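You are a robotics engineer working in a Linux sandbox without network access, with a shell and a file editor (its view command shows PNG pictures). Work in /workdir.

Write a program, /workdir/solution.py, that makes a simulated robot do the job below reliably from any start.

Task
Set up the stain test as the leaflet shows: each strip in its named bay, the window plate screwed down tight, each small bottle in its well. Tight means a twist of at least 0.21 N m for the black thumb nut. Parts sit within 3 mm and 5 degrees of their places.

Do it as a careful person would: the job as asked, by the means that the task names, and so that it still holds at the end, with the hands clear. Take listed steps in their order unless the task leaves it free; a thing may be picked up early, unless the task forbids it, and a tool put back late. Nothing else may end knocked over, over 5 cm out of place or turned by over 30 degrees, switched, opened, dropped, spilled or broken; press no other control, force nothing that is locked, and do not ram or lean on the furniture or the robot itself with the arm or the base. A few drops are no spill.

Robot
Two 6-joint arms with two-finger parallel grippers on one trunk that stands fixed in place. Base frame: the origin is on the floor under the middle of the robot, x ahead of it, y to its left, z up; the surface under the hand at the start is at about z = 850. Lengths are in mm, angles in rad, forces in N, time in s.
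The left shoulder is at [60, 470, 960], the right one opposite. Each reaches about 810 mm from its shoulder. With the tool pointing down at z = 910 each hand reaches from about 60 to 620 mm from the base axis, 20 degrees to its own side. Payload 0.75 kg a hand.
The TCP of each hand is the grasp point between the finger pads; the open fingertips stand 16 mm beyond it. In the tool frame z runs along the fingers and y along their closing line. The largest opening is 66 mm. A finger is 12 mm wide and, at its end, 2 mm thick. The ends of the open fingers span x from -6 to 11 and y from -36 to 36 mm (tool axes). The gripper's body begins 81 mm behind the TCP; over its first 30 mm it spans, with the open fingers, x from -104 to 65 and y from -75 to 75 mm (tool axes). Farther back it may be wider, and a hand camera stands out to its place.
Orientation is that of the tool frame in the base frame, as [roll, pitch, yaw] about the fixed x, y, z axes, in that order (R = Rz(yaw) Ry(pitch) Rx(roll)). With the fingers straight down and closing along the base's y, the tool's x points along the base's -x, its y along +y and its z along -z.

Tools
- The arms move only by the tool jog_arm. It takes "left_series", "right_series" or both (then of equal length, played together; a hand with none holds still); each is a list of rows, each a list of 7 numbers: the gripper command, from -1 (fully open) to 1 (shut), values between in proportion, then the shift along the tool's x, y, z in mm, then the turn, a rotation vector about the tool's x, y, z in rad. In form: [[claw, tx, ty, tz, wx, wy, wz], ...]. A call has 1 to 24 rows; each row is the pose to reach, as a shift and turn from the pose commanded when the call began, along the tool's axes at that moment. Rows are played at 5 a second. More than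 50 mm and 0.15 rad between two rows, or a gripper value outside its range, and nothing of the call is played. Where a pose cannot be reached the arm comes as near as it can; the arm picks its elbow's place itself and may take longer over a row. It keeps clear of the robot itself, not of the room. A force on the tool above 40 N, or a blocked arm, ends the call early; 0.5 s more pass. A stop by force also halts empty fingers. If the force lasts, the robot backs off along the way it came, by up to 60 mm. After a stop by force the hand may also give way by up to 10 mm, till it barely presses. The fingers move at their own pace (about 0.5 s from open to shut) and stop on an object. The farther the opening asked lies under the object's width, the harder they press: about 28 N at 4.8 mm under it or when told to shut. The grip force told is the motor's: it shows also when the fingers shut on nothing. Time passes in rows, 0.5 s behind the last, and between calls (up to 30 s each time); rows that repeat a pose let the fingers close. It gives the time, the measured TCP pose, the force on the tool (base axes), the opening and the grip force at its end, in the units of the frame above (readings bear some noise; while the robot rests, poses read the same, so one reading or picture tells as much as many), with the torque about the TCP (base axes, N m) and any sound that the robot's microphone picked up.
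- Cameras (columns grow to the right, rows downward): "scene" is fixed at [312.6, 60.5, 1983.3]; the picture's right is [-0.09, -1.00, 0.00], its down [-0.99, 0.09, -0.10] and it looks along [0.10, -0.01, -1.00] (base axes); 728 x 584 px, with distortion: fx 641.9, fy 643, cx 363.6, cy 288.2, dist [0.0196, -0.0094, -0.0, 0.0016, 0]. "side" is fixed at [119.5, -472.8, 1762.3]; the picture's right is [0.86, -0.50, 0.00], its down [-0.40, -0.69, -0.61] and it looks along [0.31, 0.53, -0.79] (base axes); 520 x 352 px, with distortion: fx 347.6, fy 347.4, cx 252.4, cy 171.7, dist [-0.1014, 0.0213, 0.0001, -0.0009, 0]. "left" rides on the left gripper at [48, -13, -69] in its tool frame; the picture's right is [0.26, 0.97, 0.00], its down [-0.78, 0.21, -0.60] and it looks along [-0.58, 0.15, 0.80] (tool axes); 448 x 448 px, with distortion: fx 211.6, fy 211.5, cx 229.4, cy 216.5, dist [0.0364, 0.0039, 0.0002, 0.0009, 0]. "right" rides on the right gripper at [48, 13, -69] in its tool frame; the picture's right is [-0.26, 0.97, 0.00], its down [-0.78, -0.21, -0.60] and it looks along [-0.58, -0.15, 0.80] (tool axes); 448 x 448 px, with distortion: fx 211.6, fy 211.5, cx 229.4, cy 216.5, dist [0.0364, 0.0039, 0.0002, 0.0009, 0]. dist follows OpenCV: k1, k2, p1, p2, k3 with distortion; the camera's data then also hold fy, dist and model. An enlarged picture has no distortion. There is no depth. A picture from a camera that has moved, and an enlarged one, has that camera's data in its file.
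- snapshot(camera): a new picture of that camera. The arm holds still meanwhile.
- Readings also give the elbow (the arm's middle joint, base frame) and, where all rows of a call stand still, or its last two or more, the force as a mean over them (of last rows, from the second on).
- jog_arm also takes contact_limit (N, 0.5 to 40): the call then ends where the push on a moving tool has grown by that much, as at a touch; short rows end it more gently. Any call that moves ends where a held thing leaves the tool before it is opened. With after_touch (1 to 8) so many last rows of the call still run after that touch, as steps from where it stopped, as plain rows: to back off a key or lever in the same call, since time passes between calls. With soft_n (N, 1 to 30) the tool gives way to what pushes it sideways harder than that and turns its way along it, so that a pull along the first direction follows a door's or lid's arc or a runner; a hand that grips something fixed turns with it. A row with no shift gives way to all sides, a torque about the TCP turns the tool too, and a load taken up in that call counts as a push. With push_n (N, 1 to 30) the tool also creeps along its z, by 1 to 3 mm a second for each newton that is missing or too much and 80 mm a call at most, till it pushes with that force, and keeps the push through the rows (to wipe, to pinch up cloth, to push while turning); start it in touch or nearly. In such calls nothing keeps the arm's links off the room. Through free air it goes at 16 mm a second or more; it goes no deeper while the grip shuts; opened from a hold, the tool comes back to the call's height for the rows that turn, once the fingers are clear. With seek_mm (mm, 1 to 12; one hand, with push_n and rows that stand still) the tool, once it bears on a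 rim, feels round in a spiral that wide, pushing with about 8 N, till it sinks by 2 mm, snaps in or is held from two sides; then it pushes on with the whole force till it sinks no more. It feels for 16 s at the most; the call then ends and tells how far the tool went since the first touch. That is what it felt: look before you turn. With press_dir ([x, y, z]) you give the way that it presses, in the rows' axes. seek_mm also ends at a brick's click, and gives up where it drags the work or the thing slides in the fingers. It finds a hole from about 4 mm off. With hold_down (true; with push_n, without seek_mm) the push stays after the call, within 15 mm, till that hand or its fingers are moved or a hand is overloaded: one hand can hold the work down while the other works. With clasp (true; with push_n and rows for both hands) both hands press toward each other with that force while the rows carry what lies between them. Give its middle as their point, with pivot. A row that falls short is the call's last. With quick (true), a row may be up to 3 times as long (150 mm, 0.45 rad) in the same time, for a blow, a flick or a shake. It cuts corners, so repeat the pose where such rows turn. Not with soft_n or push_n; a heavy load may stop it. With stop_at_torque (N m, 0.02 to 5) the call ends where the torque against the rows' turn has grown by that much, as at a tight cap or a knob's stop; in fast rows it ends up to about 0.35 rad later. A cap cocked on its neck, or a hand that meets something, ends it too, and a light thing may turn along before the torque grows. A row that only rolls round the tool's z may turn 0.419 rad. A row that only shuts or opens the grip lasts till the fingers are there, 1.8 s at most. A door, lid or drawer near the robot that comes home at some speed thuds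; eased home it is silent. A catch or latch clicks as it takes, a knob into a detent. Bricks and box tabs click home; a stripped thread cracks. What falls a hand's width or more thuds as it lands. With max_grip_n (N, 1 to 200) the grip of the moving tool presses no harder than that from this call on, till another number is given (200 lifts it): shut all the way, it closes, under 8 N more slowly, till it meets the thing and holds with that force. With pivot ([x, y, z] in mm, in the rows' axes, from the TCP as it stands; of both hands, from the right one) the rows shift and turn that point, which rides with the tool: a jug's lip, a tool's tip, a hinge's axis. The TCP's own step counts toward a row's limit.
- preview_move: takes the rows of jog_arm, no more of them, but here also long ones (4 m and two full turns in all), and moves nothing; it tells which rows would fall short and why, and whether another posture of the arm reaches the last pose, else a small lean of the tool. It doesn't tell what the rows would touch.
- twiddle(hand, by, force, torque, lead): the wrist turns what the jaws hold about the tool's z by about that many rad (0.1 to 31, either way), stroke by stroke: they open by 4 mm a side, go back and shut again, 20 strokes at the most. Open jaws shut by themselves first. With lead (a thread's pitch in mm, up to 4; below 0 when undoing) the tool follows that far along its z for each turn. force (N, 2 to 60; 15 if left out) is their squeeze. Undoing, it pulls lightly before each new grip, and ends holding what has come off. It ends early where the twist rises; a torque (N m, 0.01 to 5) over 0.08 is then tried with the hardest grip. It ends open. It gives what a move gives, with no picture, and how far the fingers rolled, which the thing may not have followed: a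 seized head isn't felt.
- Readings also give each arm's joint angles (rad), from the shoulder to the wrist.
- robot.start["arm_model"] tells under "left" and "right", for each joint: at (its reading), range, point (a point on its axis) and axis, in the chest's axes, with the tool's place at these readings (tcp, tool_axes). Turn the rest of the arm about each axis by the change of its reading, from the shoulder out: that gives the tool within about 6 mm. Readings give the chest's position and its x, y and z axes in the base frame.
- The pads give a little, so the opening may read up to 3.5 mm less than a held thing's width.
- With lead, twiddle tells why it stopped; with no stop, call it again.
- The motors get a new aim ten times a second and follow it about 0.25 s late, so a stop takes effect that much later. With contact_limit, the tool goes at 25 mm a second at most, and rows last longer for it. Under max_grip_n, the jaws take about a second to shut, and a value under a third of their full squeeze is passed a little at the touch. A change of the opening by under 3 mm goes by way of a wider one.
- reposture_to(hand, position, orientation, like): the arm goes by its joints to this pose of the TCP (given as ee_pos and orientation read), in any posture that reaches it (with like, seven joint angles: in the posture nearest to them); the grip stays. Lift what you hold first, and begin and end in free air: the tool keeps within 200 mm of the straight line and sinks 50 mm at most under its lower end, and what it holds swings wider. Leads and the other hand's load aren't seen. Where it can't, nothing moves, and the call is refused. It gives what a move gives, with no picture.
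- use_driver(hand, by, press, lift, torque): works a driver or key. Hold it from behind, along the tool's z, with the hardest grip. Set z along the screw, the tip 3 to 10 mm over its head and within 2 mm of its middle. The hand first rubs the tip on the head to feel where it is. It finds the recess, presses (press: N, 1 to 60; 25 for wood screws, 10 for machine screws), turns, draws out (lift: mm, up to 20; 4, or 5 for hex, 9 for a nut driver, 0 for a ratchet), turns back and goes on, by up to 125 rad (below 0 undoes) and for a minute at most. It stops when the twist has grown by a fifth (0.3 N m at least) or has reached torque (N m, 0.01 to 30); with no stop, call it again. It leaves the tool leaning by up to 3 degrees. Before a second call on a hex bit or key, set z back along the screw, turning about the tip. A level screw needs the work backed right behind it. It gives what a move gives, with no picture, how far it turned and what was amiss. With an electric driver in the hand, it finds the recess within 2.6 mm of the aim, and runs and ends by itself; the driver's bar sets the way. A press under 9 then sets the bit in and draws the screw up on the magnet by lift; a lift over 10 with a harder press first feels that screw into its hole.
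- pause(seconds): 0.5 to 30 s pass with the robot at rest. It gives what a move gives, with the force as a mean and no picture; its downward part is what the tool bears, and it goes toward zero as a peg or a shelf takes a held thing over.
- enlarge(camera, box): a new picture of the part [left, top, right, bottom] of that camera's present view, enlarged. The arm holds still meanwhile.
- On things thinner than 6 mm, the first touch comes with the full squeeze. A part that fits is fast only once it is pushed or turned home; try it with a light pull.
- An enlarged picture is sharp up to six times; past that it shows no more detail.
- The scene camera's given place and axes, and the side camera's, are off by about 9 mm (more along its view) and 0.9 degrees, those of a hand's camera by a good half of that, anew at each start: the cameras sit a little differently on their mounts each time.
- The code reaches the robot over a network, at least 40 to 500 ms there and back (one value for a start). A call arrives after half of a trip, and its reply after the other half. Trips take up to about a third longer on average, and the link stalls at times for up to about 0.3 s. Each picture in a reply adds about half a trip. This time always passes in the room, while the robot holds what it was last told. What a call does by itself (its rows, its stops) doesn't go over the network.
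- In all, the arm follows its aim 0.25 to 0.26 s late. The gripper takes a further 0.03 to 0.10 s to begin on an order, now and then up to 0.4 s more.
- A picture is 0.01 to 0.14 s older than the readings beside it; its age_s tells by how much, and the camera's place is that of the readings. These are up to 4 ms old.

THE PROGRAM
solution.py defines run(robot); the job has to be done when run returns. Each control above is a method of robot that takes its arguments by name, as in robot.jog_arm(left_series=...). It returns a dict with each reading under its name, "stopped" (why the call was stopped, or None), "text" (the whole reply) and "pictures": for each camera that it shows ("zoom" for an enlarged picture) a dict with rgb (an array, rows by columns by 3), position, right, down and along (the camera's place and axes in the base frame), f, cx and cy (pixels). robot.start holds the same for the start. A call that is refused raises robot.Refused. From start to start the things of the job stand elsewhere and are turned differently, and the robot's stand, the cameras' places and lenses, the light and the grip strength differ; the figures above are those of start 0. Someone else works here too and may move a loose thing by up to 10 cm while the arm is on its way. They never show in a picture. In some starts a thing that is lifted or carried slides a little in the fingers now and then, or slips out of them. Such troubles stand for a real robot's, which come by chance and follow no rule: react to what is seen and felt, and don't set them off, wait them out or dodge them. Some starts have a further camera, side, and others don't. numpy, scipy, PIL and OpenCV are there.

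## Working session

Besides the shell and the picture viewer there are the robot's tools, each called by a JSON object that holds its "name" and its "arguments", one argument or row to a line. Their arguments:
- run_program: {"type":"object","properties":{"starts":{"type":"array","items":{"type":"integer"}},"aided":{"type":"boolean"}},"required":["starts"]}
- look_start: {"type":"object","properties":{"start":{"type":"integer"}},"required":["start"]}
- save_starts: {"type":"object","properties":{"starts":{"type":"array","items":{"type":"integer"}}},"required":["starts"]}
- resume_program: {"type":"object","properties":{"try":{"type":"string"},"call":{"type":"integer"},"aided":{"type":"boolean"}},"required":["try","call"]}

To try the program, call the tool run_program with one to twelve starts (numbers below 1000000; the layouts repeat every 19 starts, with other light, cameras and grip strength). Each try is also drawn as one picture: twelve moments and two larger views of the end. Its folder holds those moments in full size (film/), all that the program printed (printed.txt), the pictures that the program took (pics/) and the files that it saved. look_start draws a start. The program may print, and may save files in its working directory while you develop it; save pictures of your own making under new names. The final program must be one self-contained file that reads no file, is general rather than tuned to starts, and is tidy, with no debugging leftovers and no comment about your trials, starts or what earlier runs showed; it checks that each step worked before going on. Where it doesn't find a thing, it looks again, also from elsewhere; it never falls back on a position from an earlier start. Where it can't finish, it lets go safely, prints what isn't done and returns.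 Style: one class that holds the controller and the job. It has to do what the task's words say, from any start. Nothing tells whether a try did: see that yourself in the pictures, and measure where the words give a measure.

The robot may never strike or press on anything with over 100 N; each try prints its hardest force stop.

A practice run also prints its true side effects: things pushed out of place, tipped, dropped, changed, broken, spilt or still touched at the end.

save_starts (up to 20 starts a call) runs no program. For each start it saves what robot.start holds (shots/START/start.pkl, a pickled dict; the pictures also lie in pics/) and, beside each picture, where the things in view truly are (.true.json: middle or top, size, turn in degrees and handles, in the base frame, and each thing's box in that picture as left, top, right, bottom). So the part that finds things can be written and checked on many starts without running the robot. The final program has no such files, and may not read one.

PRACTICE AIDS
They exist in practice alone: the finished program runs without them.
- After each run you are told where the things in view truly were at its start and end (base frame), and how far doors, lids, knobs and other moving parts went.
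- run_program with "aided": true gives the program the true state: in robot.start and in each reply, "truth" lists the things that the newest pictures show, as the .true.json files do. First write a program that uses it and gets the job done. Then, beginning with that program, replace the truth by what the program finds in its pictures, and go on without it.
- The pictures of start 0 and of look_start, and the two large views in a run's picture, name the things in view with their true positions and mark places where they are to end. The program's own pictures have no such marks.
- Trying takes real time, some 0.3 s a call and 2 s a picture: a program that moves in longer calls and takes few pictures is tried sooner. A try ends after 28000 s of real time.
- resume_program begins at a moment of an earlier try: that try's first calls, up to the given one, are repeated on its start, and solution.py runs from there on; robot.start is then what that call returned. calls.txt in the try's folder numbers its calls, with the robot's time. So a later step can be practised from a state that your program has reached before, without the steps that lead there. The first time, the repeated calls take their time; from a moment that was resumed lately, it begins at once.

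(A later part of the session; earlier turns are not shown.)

```bash
cd /workdir; ls; wc -l src/*
```

```text
ba.py
base0.py
cams.pkl
dev.py
e.py
env.sh
fing.pkl
hand.pkl
mk.sh
mont.py
on.pkl
pics
plot.py
runs
shots
solution.py
src
start0
t0.py
t1.py
t2.py
t3.py
t4.py
t5.py
t6.py
t7.py
t8.py
v
  112 src/a_geom.py
   90 src/b_shape.py
  243 src/c_vision.py
  104 src/d_arm.py
   52 src/e_things.py
  215 src/x_ctl.py
    8 src/z_wrap.py
  824 total
```

```bash
cd /workdir; cat src/a_geom.py src/b_shape.py src/c_vision.py
```

```text
from itertools import product
from types import SimpleNamespace as Record

import cv2
import numpy as np
from numpy.linalg import inv, norm
from scipy import ndimage
from scipy.spatial import ConvexHull
from scipy.spatial.transform import Rotation

# ---------------------------------------------------------------- rigid motions

DEG = np.pi / 180
UP = np.array([0.0, 0.0, 1.0])


def frame(R=None, p=None):
    T = np.eye(4)
    if R is not None:
        T[:3, :3] = R
    if p is not None:
        T[:3, 3] = p
    return T


def rot(v):
    return cv2.Rodrigues(np.asarray(v, float))[0]


def rot_log(R):
    return Rotation.from_matrix(R).as_rotvec()


def rot_z(a):
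    c, s = np.cos(a), np.sin(a)
    return np.array([[c, -s, 0], [s, c, 0], [0, 0, 1.0]])


def rot_y(a):
    c, s = np.cos(a), np.sin(a)
    return np.array([[c, 0, s], [0, 1.0, 0], [-s, 0, c]])


def skew(v):
    return np.array([[0, -v[2], v[1]], [v[2], 0, -v[0]], [-v[1], v[0], 0.0]])


def wrap(a, period=2 * np.pi):
    return (a + period / 2) % period - period / 2


def unit(v):
    v = np.asarray(v, float)
    return v / np.maximum(norm(v, axis=-1, keepdims=True), 1e-9)


def apply(T, points):
    return np.asarray(points, float) @ T[:3, :3].T + T[:3, 3]


def flat(x, y, z, yaw=0.0):
    """A level pose."""
    return frame(rot_z(yaw), [x, y, z])


def yaw_of(T):
    return np.arctan2(T[1, 0] - T[0, 1], T[0, 0] + T[1, 1])


def tilt_of(T):
    return np.arccos(np.clip(T[2, 2], -1, 1))


def shifted(T, d):
    return frame(T[:3, :3], T[:3, 3] + d)


def motion(twist, centre):
    """The rigid motion that turns by twist[3:] about centre and shifts by twist[:3]."""
    R = rot(twist[3:])
    return frame(R, centre + twist[:3] - R @ centre)


def twist_of(D, centre):
    return np.r_[apply(D, centre) - centre, rot_log(D[:3, :3])]


def gap(A, B):
    """Shift and turn, in the common frame, that take pose A to pose B."""
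    return np.r_[B[:3, 3] - A[:3, 3], rot_log(B[:3, :3] @ A[:3, :3].T)]


def blend(A, B, s):
    return motion(gap(A, B) * s, A[:3, 3]) @ A


def move_twist(source, target):
    """Matrix that restates a small twist about the point source as one about the point target."""
    M = np.eye(6)
    M[:3, 3:] = -skew(target - source)
    return M


def spread(mm, deg):
    """Covariance of a twist from standard deviations (one number or three each)."""
    return np.diag(np.r_[np.broadcast_to(mm, 3), np.broadcast_to(deg, 3) * DEG] ** 2.0)


def turned(cov, R):
    M = np.kron(np.eye(2), R)
    return M @ cov @ M.T

# ---------------------------------------------------------------- shapes of the things

COLOURS = dict(table=(88, 118, 152), wood=(215, 170, 112), black=(42, 41, 40), finger=(36, 34, 33),
               red=(165, 36, 26), yellow=(200, 158, 24), plastic=(140, 136, 124), pine=(205, 172, 108),
               composite=(135, 84, 48), metal=(150, 142, 134), steel=(160, 135, 105), paper=(228, 220, 208))
MATERIALS = list(COLOURS)


def box_outline(x, y, size_x, size_y):
    return np.array([x, y]) + np.array([[-1, -1], [1, -1], [1, 1], [-1, 1]]) * [size_x / 2, size_y / 2]


def round_outline(x, y, radius, n=32):
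    a = 2 * np.pi * np.arange(n) / n
    return np.c_[x + radius * np.cos(a), y + radius * np.sin(a)]


def prism_planes(outline, z0, z1):
    side = unit(np.roll(outline, -1, 0) - outline)
    n = np.c_[side[:, 1], -side[:, 0]]
    walls = np.c_[n, np.zeros(len(n)), -(n * outline).sum(1)]
    return np.vstack([walls, [0, 0, 1, -z1], [0, 0, -1, z0]])


def edge_rows(a, b, outward, cone, radius, step):
    """Samples along an edge: point, tangent, outward direction, cosine of its normal cone, rounding."""
    n = max(1, int(round(norm(b - a) / step)))
    points = a + (b - a) * ((np.arange(n) + 0.5) / n)[:, None]
    return np.c_[points, np.tile(np.r_[unit(b - a), unit(outward), cone, radius], (n, 1))]


def prism_edges(outline, z0, z1, bevel, step, hole=False, top_only=False):
    """Edge samples of a prism, or of a hole through one; an outline of many corners stands for a circle."""
    count, sign, rows = len(outline), -1 if hole else 1, []
    centre, circle = outline.mean(0), count > 12
    for a, b in zip(outline, np.roll(outline, -1, 0)):
        along = unit(b - a)
        out = sign * np.array([along[1], -along[0]])
        bulge = norm(a - centre) - norm((a + b) / 2 - centre) if circle else 0
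        inset = out * (bevel - sign * bulge)
        for z, up in [(z1 - bevel, 1)] + ([] if top_only else [(z0 + bevel, -1)]):
            rows.append(edge_rows(np.r_[a - inset, z], np.r_[b - inset, z], np.r_[out, up],
                                  -0.5 if top_only else 0.7, bevel, step))
    if hole or top_only or z1 - z0 < 7:
        return np.vstack(rows)
    if circle:
        uprights = [(centre, out, 0.7071, norm(outline[0] - centre)) for out in round_outline(0, 0, 1, 4)]
    else:
        half = np.cos(np.pi / count)
        outs = unit(unit(outline - np.roll(outline, 1, 0)) + unit(outline - np.roll(outline, -1, 0)))
        uprights = [(c - out * bevel / half, out, half, bevel) for c, out in zip(outline, outs)]
    rows += [edge_rows(np.r_[c, z0 + bevel + 1], np.r_[c, z1 - bevel - 1], np.r_[out, 0], cone, radius, step)
             for c, out, cone, radius in uprights]
    return np.vstack(rows)


def prism(material, outline, z0, z1, holes=(), bevel=0.0, step=3.0, top_only=False, use_edges=True):
    edges = [prism_edges(outline, z0, z1, bevel, step, False, top_only)]
    edges += [prism_edges(h, z0, z1, 0.0, step, True, top_only) for h in holes]
    coarse = lambda o: o[::2] if len(o) > 12 else o
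    corners = np.vstack([np.c_[outline, np.full(len(outline), z)] for z in (z0, z1)])
    return solid(material, prism_planes(coarse(outline), z0, z1), corners,
                 np.vstack(edges) if use_edges else np.zeros((0, 11)),
                 [prism_planes(coarse(h), z0 - 1, z1 + 1) for h in holes])


def solid(material, planes, corners, edges, holes=()):
    centre = (corners.min(0) + corners.max(0)) / 2
    return Record(material=MATERIALS.index(material), planes=planes, holes=holes, edges=edges, corners=corners,
                  centre=centre, radius=norm(corners - centre, axis=1).max())


def hull(material, corners, edges=np.zeros((0, 11))):
    corners = np.asarray(corners, float)
    return solid(material, np.unique(ConvexHull(corners).equations.round(5), axis=0), corners, edges)


def wedge(material, tip, base, step=2.0):
    """The solid between two quadrilaterals, with samples on its long edges and round its tip."""
    tip, base = np.asarray(tip, float), np.asarray(base, float)
    middle, following = (tip.mean(0) + base.mean(0)) / 2, [1, 2, 3, 0]
    faces = unit(np.cross(base[following] - tip, tip[following] - base))
    faces *= np.sign((faces * (tip - middle)).sum(1))[:, None]
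    end = unit(np.cross(tip[2] - tip[0], tip[3] - tip[1]))
    end *= np.sign(end @ (tip[0] - middle))
    edges = [(tip[i], base[i], faces[i], faces[i - 1]) for i in range(4)]
    edges += [(tip[i], tip[following[i]], faces[i], end) for i in range(4)]
    rows = [edge_rows(a, b, m + n, unit(m + n) @ m, 0.0, step) for a, b, m, n in edges]
    return hull(material, np.vstack([tip, base]), np.vstack(rows))

# ---------------------------------------------------------------- fitting shapes to pictures


def make_view(picture):
    """A pinhole view of a picture; pose takes camera axes (right, down, along) to the base frame."""
    rgb, f = np.ascontiguousarray(picture["rgb"]), float(picture["f"])
    cx, cy = float(picture["cx"]), float(picture["cy"])
    if picture.get("dist") is not None:
        K = np.array([[f, 0, cx], [0, picture.get("fy", f), cy], [0, 0, 1]])
        maps = cv2.initUndistortRectifyMap(K, np.asarray(picture["dist"], float), None,
                                           np.array([[f, 0, cx], [0, f, cy], [0, 0, 1]]), rgb.shape[1::-1], cv2.CV_32F)
        rgb = cv2.remap(rgb, *maps, cv2.INTER_CUBIC, borderMode=cv2.BORDER_REPLICATE)
    axes = np.array([picture["right"], picture["down"], picture["along"]], float).T
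    u, _, vt = np.linalg.svd(axes)
    return Record(rgb=rgb, smooth=cv2.GaussianBlur(rgb.astype(np.float32), (0, 0), 0.8), f=f,
                  centre=np.array([cx, cy]), size=np.array(rgb.shape[1::-1]), pose=frame(u @ vt, picture["position"]))


def project(view, points):
    local = apply(inv(view.pose), points)
    return view.centre + view.f * local[..., :2] / np.maximum(local[..., 2:], 1e-3), local[..., 2]


def rays(view, pixels):
    xy = (np.asarray(pixels, float) - view.centre) / view.f
    return unit(np.concatenate([xy, np.ones_like(xy[..., :1])], -1)) @ view.pose[:3, :3].T


def on_level(view, pixels, z):
    d, origin = rays(view, pixels), view.pose[:3, 3]
    return origin + d * (z - origin[2]) / np.minimum(d[..., 2:], -1e-3)


def in_view(view, pixels, margin=0):
    return ((pixels >= margin) & (pixels <= view.size - 1 - margin)).all(-1)


def sample(image, pixels):
    pixels = np.asarray(pixels, np.float32)
    grid = pixels.reshape(len(pixels), -1, 2)
    values = cv2.remap(image, grid, None, cv2.INTER_LINEAR, borderMode=cv2.BORDER_REPLICATE)
    return values.reshape(pixels.shape[:-1] + image.shape[2:])


def span_inside(planes, origin, directions):
    """Where rays enter and leave a convex body."""
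    rate = directions @ planes[:, :3].T
    t = -(planes[:, :3] @ origin + planes[:, 3]) / np.where(np.abs(rate) < 1e-9, 1e-9, rate)
    entering = rate <= -1e-9
    return np.where(entering, t, -np.inf).max(1), np.where(entering, np.inf, t).min(1)


def cast(bodies, origin, directions):
    """First hit of each ray among bodies (pairs of shape and pose): distance, material and body number."""
    depth = np.full(len(directions), np.inf)
    material, owner = np.zeros(len(directions), int), np.full(len(directions), -1)
    for number, (shape, pose) in enumerate(bodies):
        o, d = apply(inv(pose), origin), directions @ pose[:3, :3]
        for part in shape:
            to = part.centre - o
            near = np.flatnonzero(to @ to - np.maximum(d @ to, 0) ** 2 < part.radius ** 2)
            enter, leave = span_inside(part.planes, o, d[near])
            for hole in part.holes:
                start, end = span_inside(hole, o, d[near])
                enter = np.where((start <= enter) & (enter < end), end, enter)
            hit = (enter < leave) & (enter > 0) & (enter < depth[near])
            depth[near[hit]], material[near[hit]], owner[near[hit]] = enter[hit], part.material, number
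    return depth, material, owner


def contrast_table():
    """For each pair of materials the change of colour that marks their border (zero: no usable border)."""
    table = np.zeros((len(MATERIALS), len(MATERIALS), 3))
    for (i, a), (j, b) in product(enumerate(MATERIALS), repeat=2):
        ca, cb = np.array(COLOURS[a], float), np.array(COLOURS[b], float)
        dark = [m in ("black", "finger") for m in (a, b)]
        if i == j or all(dark) or "steel" in (a, b):
            continue
        if any(dark):
            table[i, j] = unit(ca - cb)
        elif norm(unit(ca) - unit(cb)) > 0.13:
            table[i, j] = 1.6 * unit(unit(ca) - unit(cb))
    return table


CONTRAST = contrast_table()
METAL, FINGER, STEEL, PAPER = (MATERIALS.index(m) for m in ("metal", "finger", "steel", "paper"))


def outline_samples(view, bodies, others, limit=700):
    """The points of the bodies' outlines that the view shows, each with its normal and colour change."""
    origin, rows, kinds = view.pose[:3, 3], [], []
    for number, (shape, pose) in enumerate(bodies):
        R = pose[:3, :3]
        for part in shape:
            e = part.edges
            rows.append(np.c_[apply(pose, e[:, :3]), e[:, 3:6] @ R.T, e[:, 6:9] @ R.T, e[:, 9:], np.arange(len(e))])
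            kinds += [(number, part.material)] * len(e)
    e, kinds = np.vstack(rows), np.array(kinds)
    sight = e[:, :3] - origin
    across = np.cross(e[:, 3:6], unit(sight))
    normal = unit(across)
    facing = (normal * e[:, 6:9]).sum(1)
    crease = e[:, 9] < 0
    sideways = e[:, 6:9] - np.outer(np.ones(len(e)), bodies[0][1][:3, 2]) * (e[:, 6:9] @ bodies[0][1][:3, 2])[:, None]
    normal *= np.sign(np.where(crease, (normal * sideways).sum(1), facing))[:, None]
    distance = norm(sight, axis=1)
    lean = np.clip(e[:, 10] / np.maximum(distance * norm(across, axis=1), 1e-6), 0, 0.9)[:, None]
    inward = unit(sight - e[:, 3:6] * (sight * e[:, 3:6]).sum(1)[:, None])
    normal = normal * np.sqrt(1 - lean ** 2) - inward * lean
    points = e[:, :3] + normal * e[:, 10:11]
    pixels, depth = project(view, points)
    keep = np.flatnonzero((np.abs(facing) > e[:, 9]) & (depth > 15) & in_view(view, pixels, 4)
                          & (norm(across, axis=1) > 0.25))
    keep = keep[np.linspace(0, len(keep) - 1, min(len(keep), 2 * limit)).astype(int)]
    points, normal, kinds, distance = points[keep], normal[keep], kinds[keep], distance[keep]
    side = np.maximum(0.6 + 0.5 * np.minimum(e[keep, 10], 2), 2.0 * distance / view.f)[:, None] * normal
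    everything, n = list(bodies) + list(others), len(points)
    probes = np.vstack([points - side, points + side, points + 2.5 * side, points - 2.0 * side])
    reach, material, owner = cast(everything, origin, unit(probes - origin))
    inner, outer = material[:n], material[n:2 * n]
    metal = (inner == METAL) | (outer == METAL) | (inner == PAPER) | (outer == PAPER)
    colour = CONTRAST[inner, outer]
    good = (owner[:n] == kinds[:, 0]) & (inner == kinds[:, 1]) & (reach[:n] > distance - 25)
    good &= (norm(colour, axis=1) > 0) | (metal & (outer != STEEL))
    good &= (reach[n:2 * n] > distance - 6) & (material[2 * n:3 * n] == outer) & (material[3 * n:] == inner)
    good &= (outer != FINGER) | (inner == FINGER)
    good = np.flatnonzero(good)
    good = good[np.linspace(0, len(good) - 1, min(len(good), limit)).astype(int)]
    return Record(points=points[good], normals=normal[good], colour=colour[good], metal=metal[good],
                  index=keep[good])


def image_normals(view, points, normals):
    pixels, depth = project(view, points)
    n = normals @ view.pose[:3, :3]
    return pixels, unit(n[:, :2]), view.f / np.maximum(depth * norm(n[:, :2], axis=1), 1e-3)


def edge_response(change, samples):
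    """How well changes of colour (samples by places by 3) fit the border expected at each sample."""
    return np.where(samples.metal[:, None], 0.8 * norm(change, axis=-1), np.einsum("nkc,nc->nk", change, samples.colour))


def find_edges(view, samples, D, reach):
    """Distance in pixels from each sample, moved by D, to its edge in the picture, and that edge's strength."""
    points, normals = apply(D, samples.points), samples.normals @ D[:3, :3].T
    pixels, across, scale = image_normals(view, points, normals)
    steps = np.arange(-int(reach) - 3, int(reach) + 4)
    line = pixels[:, None] + steps[None, :, None] * across[:, None]
    beside = 1.2 * across[:, None, ::-1] * [1, -1]
    profile = sum(sample(view.smooth, line + k * beside) for k in (-1, 0, 1)) / 3
    response = edge_response((profile[:, :-2] - profile[:, 2:]) / 2, samples)
    left, mid, right = response[:, :-2], response[:, 1:-1], response[:, 2:]
    offsets = steps[2:-2]
    merit = np.where((mid >= left) & (mid > right), np.sqrt(np.maximum(mid, 0)), 0) * np.exp(-0.7 * (offsets / reach) ** 2)
    rows, best = np.arange(len(points)), merit.argmax(1)
    l, m, r = left[rows, best], mid[rows, best], right[rows, best]
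    offset = offsets[best] + np.clip(0.5 * (l - r) / np.minimum(l - 2 * m + r, -1e-6), -0.5, 0.5)
    strength = np.where((merit[rows, best] > 0) & in_view(view, pixels, 3), m, 0)
    return offset, strength, points, normals * scale[:, None]


def best_shifts(view, samples, reach, count):
    """The picture shifts, up to reach pixels, at which the outline meets the most edges."""
    pick = np.linspace(0, len(samples.points) - 1, min(len(samples.points), 220)).astype(int)
    few = Record(colour=samples.colour[pick], metal=samples.metal[pick])
    pixels, across, _ = image_normals(view, samples.points[pick], samples.normals[pick])
    step = max(1.5, reach / 16)
    soft = cv2.GaussianBlur(view.smooth, (0, 0), 0.7 * step)
    axis = np.arange(-int(reach / step), int(reach / step) + 1) * step
    shifts = np.stack(np.meshgrid(axis, axis), -1).reshape(-1, 2)
    at, probe = pixels[:, None] + shifts, 1.3 * step * across[:, None]
    response = edge_response(sample(soft, at - probe) - sample(soft, at + probe), few)
    score = (np.clip(response / 45, -0.3, 1) * in_view(view, at)).mean(0) - 0.04 * (shifts ** 2).sum(1) / reach ** 2
    score = score.reshape(len(axis), -1)
    peaks = np.flatnonzero(score == ndimage.maximum_filter(score, 5))
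    return shifts[peaks[np.argsort(-score.ravel()[peaks])][:count]]


def refine(views, samples, twist, centre, prior, reaches):
    """Robust Gauss-Newton steps on the twist; returns it with the information that the edges gave."""
    information, found, total = np.zeros((6, 6)), 0.0, 0
    for reach in reaches:
        D = motion(twist, centre)
        J, offset, strength = [], [], []
        for view, s in zip(views, samples):
            if len(s.points):
                o, m, points, normals = find_edges(view, s, D, reach)
                J.append(np.c_[normals, np.cross(points - centre - twist[:3], normals)])
                offset.append(o)
                strength.append(m)
        J, offset, strength = np.vstack(J), np.concatenate(offset), np.concatenate(strength)
        trust = np.clip((strength - 1.2) / 5, 0, 1) / (0.25 + len(J) / 60)
        step = np.zeros(6)
        for width in np.array([1.0, 0.6, 0.4, 0.3]) * max(reach, 2.5):
            weight = trust / (1 + ((offset - J @ step) / width) ** 2) ** 2 * min(1, (4 / reach) ** 2)
            information = J.T @ (J * weight[:, None])
            step = np.linalg.solve(information + prior, J.T @ (weight * offset) - prior @ twist)
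        twist = twist + step
        found, total = ((strength > 2.0) / (1 + ((offset - J @ step) / 1.3) ** 4)).sum(), len(J)
    return Record(twist=twist, information=information, count=found, share=found / max(total, 1))


def fit(views, bodies, others, centre, cov, tries=3):
    """The rigid motion D of the bodies, about centre and within cov, that best explains the views.

    share is the part of the expected outline that was found, information what the edges tell of the twist."""
    centre, prior = np.asarray(centre, float), inv(cov)
    moved = lambda D: [(shape, D @ pose) for shape, pose in bodies]

    def samples_at(twist):
        D, sets = motion(twist, centre), []
        for view in views:
            s = outline_samples(view, moved(D), others)
            s.points, s.normals = apply(inv(D), s.points), s.normals @ D[:3, :3]
            sets.append(s)
        return sets

    best = Record(twist=np.zeros(6), information=np.zeros((6, 6)), count=0.0, share=0.0, merit=-np.inf)
    first = samples_at(best.twist)
    view, s = max(zip(views, first), key=lambda pair: len(pair[1].points))
    if len(s.points) >= 8:
        middle = s.points.mean(0)
        J = view.f / project(view, middle)[1] * view.pose[:3, :2].T @ move_twist(centre, middle)[:3]
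        seen = J @ cov @ J.T + 0.25 * np.eye(2)
        reach = float(np.clip(3 * np.sqrt(np.linalg.eigvalsh(seen)[-1]), 4, 0.3 * view.size[0]))
        for shift in best_shifts(view, s, reach, tries):
            twist = cov @ J.T @ np.linalg.solve(seen, shift)
            for reaches in ([min(12, 3 + reach / 3), min(8, 3 + reach / 6)], [6, 4], [3, 3]):
                sets = samples_at(twist)
                if sum(len(s.points) for s in sets) < 8:
                    break
                result = refine(views, sets, twist, centre, prior, reaches)
                twist = result.twist
            else:
                result.merit = result.share * min(1, result.count / 30) - 0.004 * twist @ prior @ twist
                best = max(best, result, key=lambda r: r.merit)
                if best.merit > 0.8:
                    break
    best.D, best.cov = motion(best.twist, centre), inv(best.information + prior)
    return best
```

```bash
cd /workdir; cat src/d_arm.py src/e_things.py
```

```text
# ---------------------------------------------------------------- the arms

HANDS = ("left", "right")
SIDE = dict(left=1, right=-1)
SHOULDER = {hand: np.array([60.0, 470 * side, 960]) for hand, side in SIDE.items()}
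JOINT_SIGNS = dict(left=np.array([-1, 1, 1, -1, 1, -1]), right=np.ones(6))
UPPER_ARM, CRANK, FOREARM, TOOL_LENGTH = np.hypot(60, 300), np.arctan2(60, 300), 300.0, 199.7
JOINT_LOW = np.array([-2.6, -1.7, CRANK + 0.3, -2.6, 0.2, -2.9])
JOINT_HIGH = np.array([2.6, 1.18, 2.9, 2.6, 2.1, 2.9])
DOWN = np.diag([-1.0, 1, -1])
OPENING = 66.0


def turns(axis, angles):
    """Rotation matrices about x, y or z (axis 0, 1 or 2) for an array of angles."""
    c, s, i, j = np.cos(angles), np.sin(angles), (axis + 1) % 3, (axis + 2) % 3
    R = np.zeros(np.shape(angles) + (3, 3))
    R[..., axis, axis], R[..., i, i], R[..., j, j], R[..., j, i], R[..., i, j] = 1, c, c, s, -s
    return R


def chain(hand, q):
    """Tool pose, elbow, wrist and joint axes at the joint angles q (one set or many)."""
    a, b, c, d, e, f = np.moveaxis(np.asarray(q, float), -1, 0)
    waist = turns(2, a)
    forearm = waist @ turns(1, b + c)
    rolled = forearm @ turns(2, d)
    R = rolled @ turns(1, e) @ turns(2, f)
    elbow = SHOULDER[hand] + UPPER_ARM * (waist @ turns(1, b + CRANK))[..., 2]
    wrist = elbow + FOREARM * forearm[..., 2]
    tool = np.zeros(R.shape[:-2] + (4, 4))
    tool[..., :3, :3], tool[..., :3, 3], tool[..., 3, 3] = R, wrist + TOOL_LENGTH * R[..., 2], 1
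    axes = [waist[..., 2], waist[..., 1], waist[..., 1], forearm[..., 2], rolled[..., 1], R[..., 2]]
    return Record(tool=tool, elbow=elbow, wrist=wrist, axes=axes)


def forward(hand, q):
    return chain(hand, q).tool


def inverse(hand, T):
    """Joint angles, elbow up, for one tool pose or many; out of reach the arm comes out straight."""
    w = T[..., :3, 3] - TOOL_LENGTH * T[..., :3, 2] - SHOULDER[hand]
    a = np.arctan2(w[..., 1], w[..., 0])
    bend = np.arccos(np.clip(((w ** 2).sum(-1) - UPPER_ARM ** 2 - FOREARM ** 2) / (2 * UPPER_ARM * FOREARM), -1, 1))
    b = (np.arctan2(np.hypot(w[..., 0], w[..., 1]), w[..., 2]) - CRANK
         - np.arctan2(FOREARM * np.sin(bend), UPPER_ARM + FOREARM * np.cos(bend)))
    M = np.swapaxes(turns(2, a) @ turns(1, b + bend + CRANK), -1, -2) @ T[..., :3, :3]
    return np.stack([a, b, bend + CRANK, np.arctan2(M[..., 1, 2], M[..., 0, 2]),
                     np.arccos(np.clip(M[..., 2, 2], -1, 1)), np.arctan2(M[..., 2, 1], -M[..., 2, 0])], -1)


def within_limits(q, slack=0.0):
    return ((q > JOINT_LOW - slack) & (q < JOINT_HIGH + slack)).all(-1)


def jacobian(hand, q):
    c = chain(hand, q)
    points = [SHOULDER[hand], SHOULDER[hand], c.elbow, c.wrist, c.wrist, c.wrist]
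    return np.array([np.r_[np.cross(axis, c.tool[:3, 3] - p), axis] for axis, p in zip(c.axes, points)]).T


def camera_mount(hand):
    side = SIDE[hand]
    along = unit([-0.5772, side * 0.1526, 0.8022])
    right = unit(np.cross(along, UP))
    return frame(np.c_[right, np.cross(along, right), along], [48, -side * 13, -70])


# An arm's errors: joint zeros, sag, the shoulder's pose, the hand's pose on the wrist, and what is left near by.
ZEROS, SAG, FOOT, WRIST, LOCAL = slice(0, 6), slice(6, 10), slice(10, 16), slice(16, 22), slice(22, 28)
ERROR_SPREAD = np.r_[[2 * DEG] * 6, [1 * DEG] * 4, [10] * 3, [1.2 * DEG] * 3, [2] * 3, [1 * DEG] * 3,
                     [1] * 3, [0.3 * DEG] * 3]


def sag_levers(hand, q):
    """How much each joint gives under gravity for a unit of each sag term."""
    J, levers = jacobian(hand, q), np.zeros((6, 4))
    levers[[1, 2, 3, 4], range(4)] = J[2, 1:5] / [500, 300, 200, 200]
    return levers


def true_tool(arm, q):
    """Where the tool really is when the motors read q."""
    e, hand = arm.errors, arm.hand
    T = (motion(e[FOOT], SHOULDER[hand]) @ forward(hand, q + e[ZEROS] + sag_levers(hand, q) @ e[SAG])
         @ motion(e[WRIST], np.zeros(3)))
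    return motion(e[LOCAL], T[:3, 3]) @ T


def motor_angles(arm, T):
    """The motor readings at which the tool really is at T."""
    e, hand = arm.errors, arm.hand
    q = inverse(hand, inv(motion(e[FOOT], SHOULDER[hand])) @ motion(-e[LOCAL], T[:3, 3]) @ T
                @ inv(motion(e[WRIST], np.zeros(3)))) - e[ZEROS]
    return q - sag_levers(hand, q - sag_levers(hand, q) @ e[SAG]) @ e[SAG]


def error_effects(arm, q):
    """The twist of the tool for a unit of each error."""
    J, T = jacobian(arm.hand, q), forward(arm.hand, q)
    return np.hstack([J, J @ sag_levers(arm.hand, q), move_twist(SHOULDER[arm.hand], T[:3, 3]),
                      np.kron(np.eye(2), T[:3, :3]), np.eye(6)])

# ---------------------------------------------------------------- the things of the job
# Each has its origin under its middle. The plank lies along its y, a strip along its x, the plate along its y.

TABLE = 850.0
PLANK_TOP, STUD_TOP, STUD_Y = 40.0, 88.0, 125.0
BAYS = dict(plastic=75.0, pine=0.0, composite=-75.0)
WELLS = dict(red=(20.0, 185.0), yellow=(20.0, -185.0))


def plank_shape():
    bays = [box_outline(0, y, 101, 51) for y in BAYS.values()]
    return ([prism("wood", box_outline(0, 0, 140, 440), 0, PLANK_TOP, bevel=3.5, step=5),
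             prism("black", box_outline(0, 0, 116.2, 215.1), PLANK_TOP, PLANK_TOP + 5, bays)]
            + [prism(colour, round_outline(*at, 27.8), PLANK_TOP, PLANK_TOP + 16, [round_outline(*at, 23.5)])
               for colour, at in WELLS.items()]
            + [prism("steel", round_outline(0, y, 4), PLANK_TOP, STUD_TOP, use_edges=False) for y in (STUD_Y, -STUD_Y)])


def strip_shape(material):
    return [prism(material, box_outline(0, 0, 100, 50), 0, 25, bevel=2)]


def plate_shape():
    holes = [round_outline(0, y, 4.75, 16) for y in (STUD_Y, -STUD_Y)] + [round_outline(0, y, 16) for y in BAYS.values()]
    return [prism("metal", box_outline(0, 0, 50, 283.5), 0, 8, holes, top_only=True)]


def rest_shape():
    return [prism("wood", box_outline(0, y, width, length), 0, 14, bevel=1)
            for y, width, length in ((105, 70, 12), (-105, 70, 12), (0, 20, 198))]


def nut_shape():
    return [prism("black", round_outline(0, 0, 16, 10), 6, 18, bevel=0.3, step=2),
            prism("black", round_outline(0, 0, 8, 16), 0, 6, use_edges=False)]


def bottle_shape(colour):
    return [prism(colour, round_outline(0, 0, 22.3), 0, 97, bevel=4),
            prism(colour, round_outline(0, 0, 17), 95, 115, bevel=1),
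            prism(colour, round_outline(0, 0, 4, 16), 115, 140, use_edges=False)]


def finger_shape(opening):
    tip = np.array([[-0.2, 0, 16], [9.8, 0, 16], [9.8, 1.8, 16], [-0.2, 2, 16]])
    base = np.array([[-25.5, 7, -55], [20.6, 5.7, -38], [20.6, 25.3, -38], [-25.5, 25, -55]])
    outline = (17, -38), (22, -45), (22, -56), (19, -81), (-23, -81), (-24, -58), (-15, -52)
    root = np.array([[x, y, z] for x, z in outline for y in (5, 25)])
    out = lambda points, side: (points + [0, opening / 2, 0]) * [1, side, 1]
    return [part for side in (1, -1)
            for part in (wedge("finger", out(tip, side), out(base, side)), hull("finger", out(root, side)))]
```

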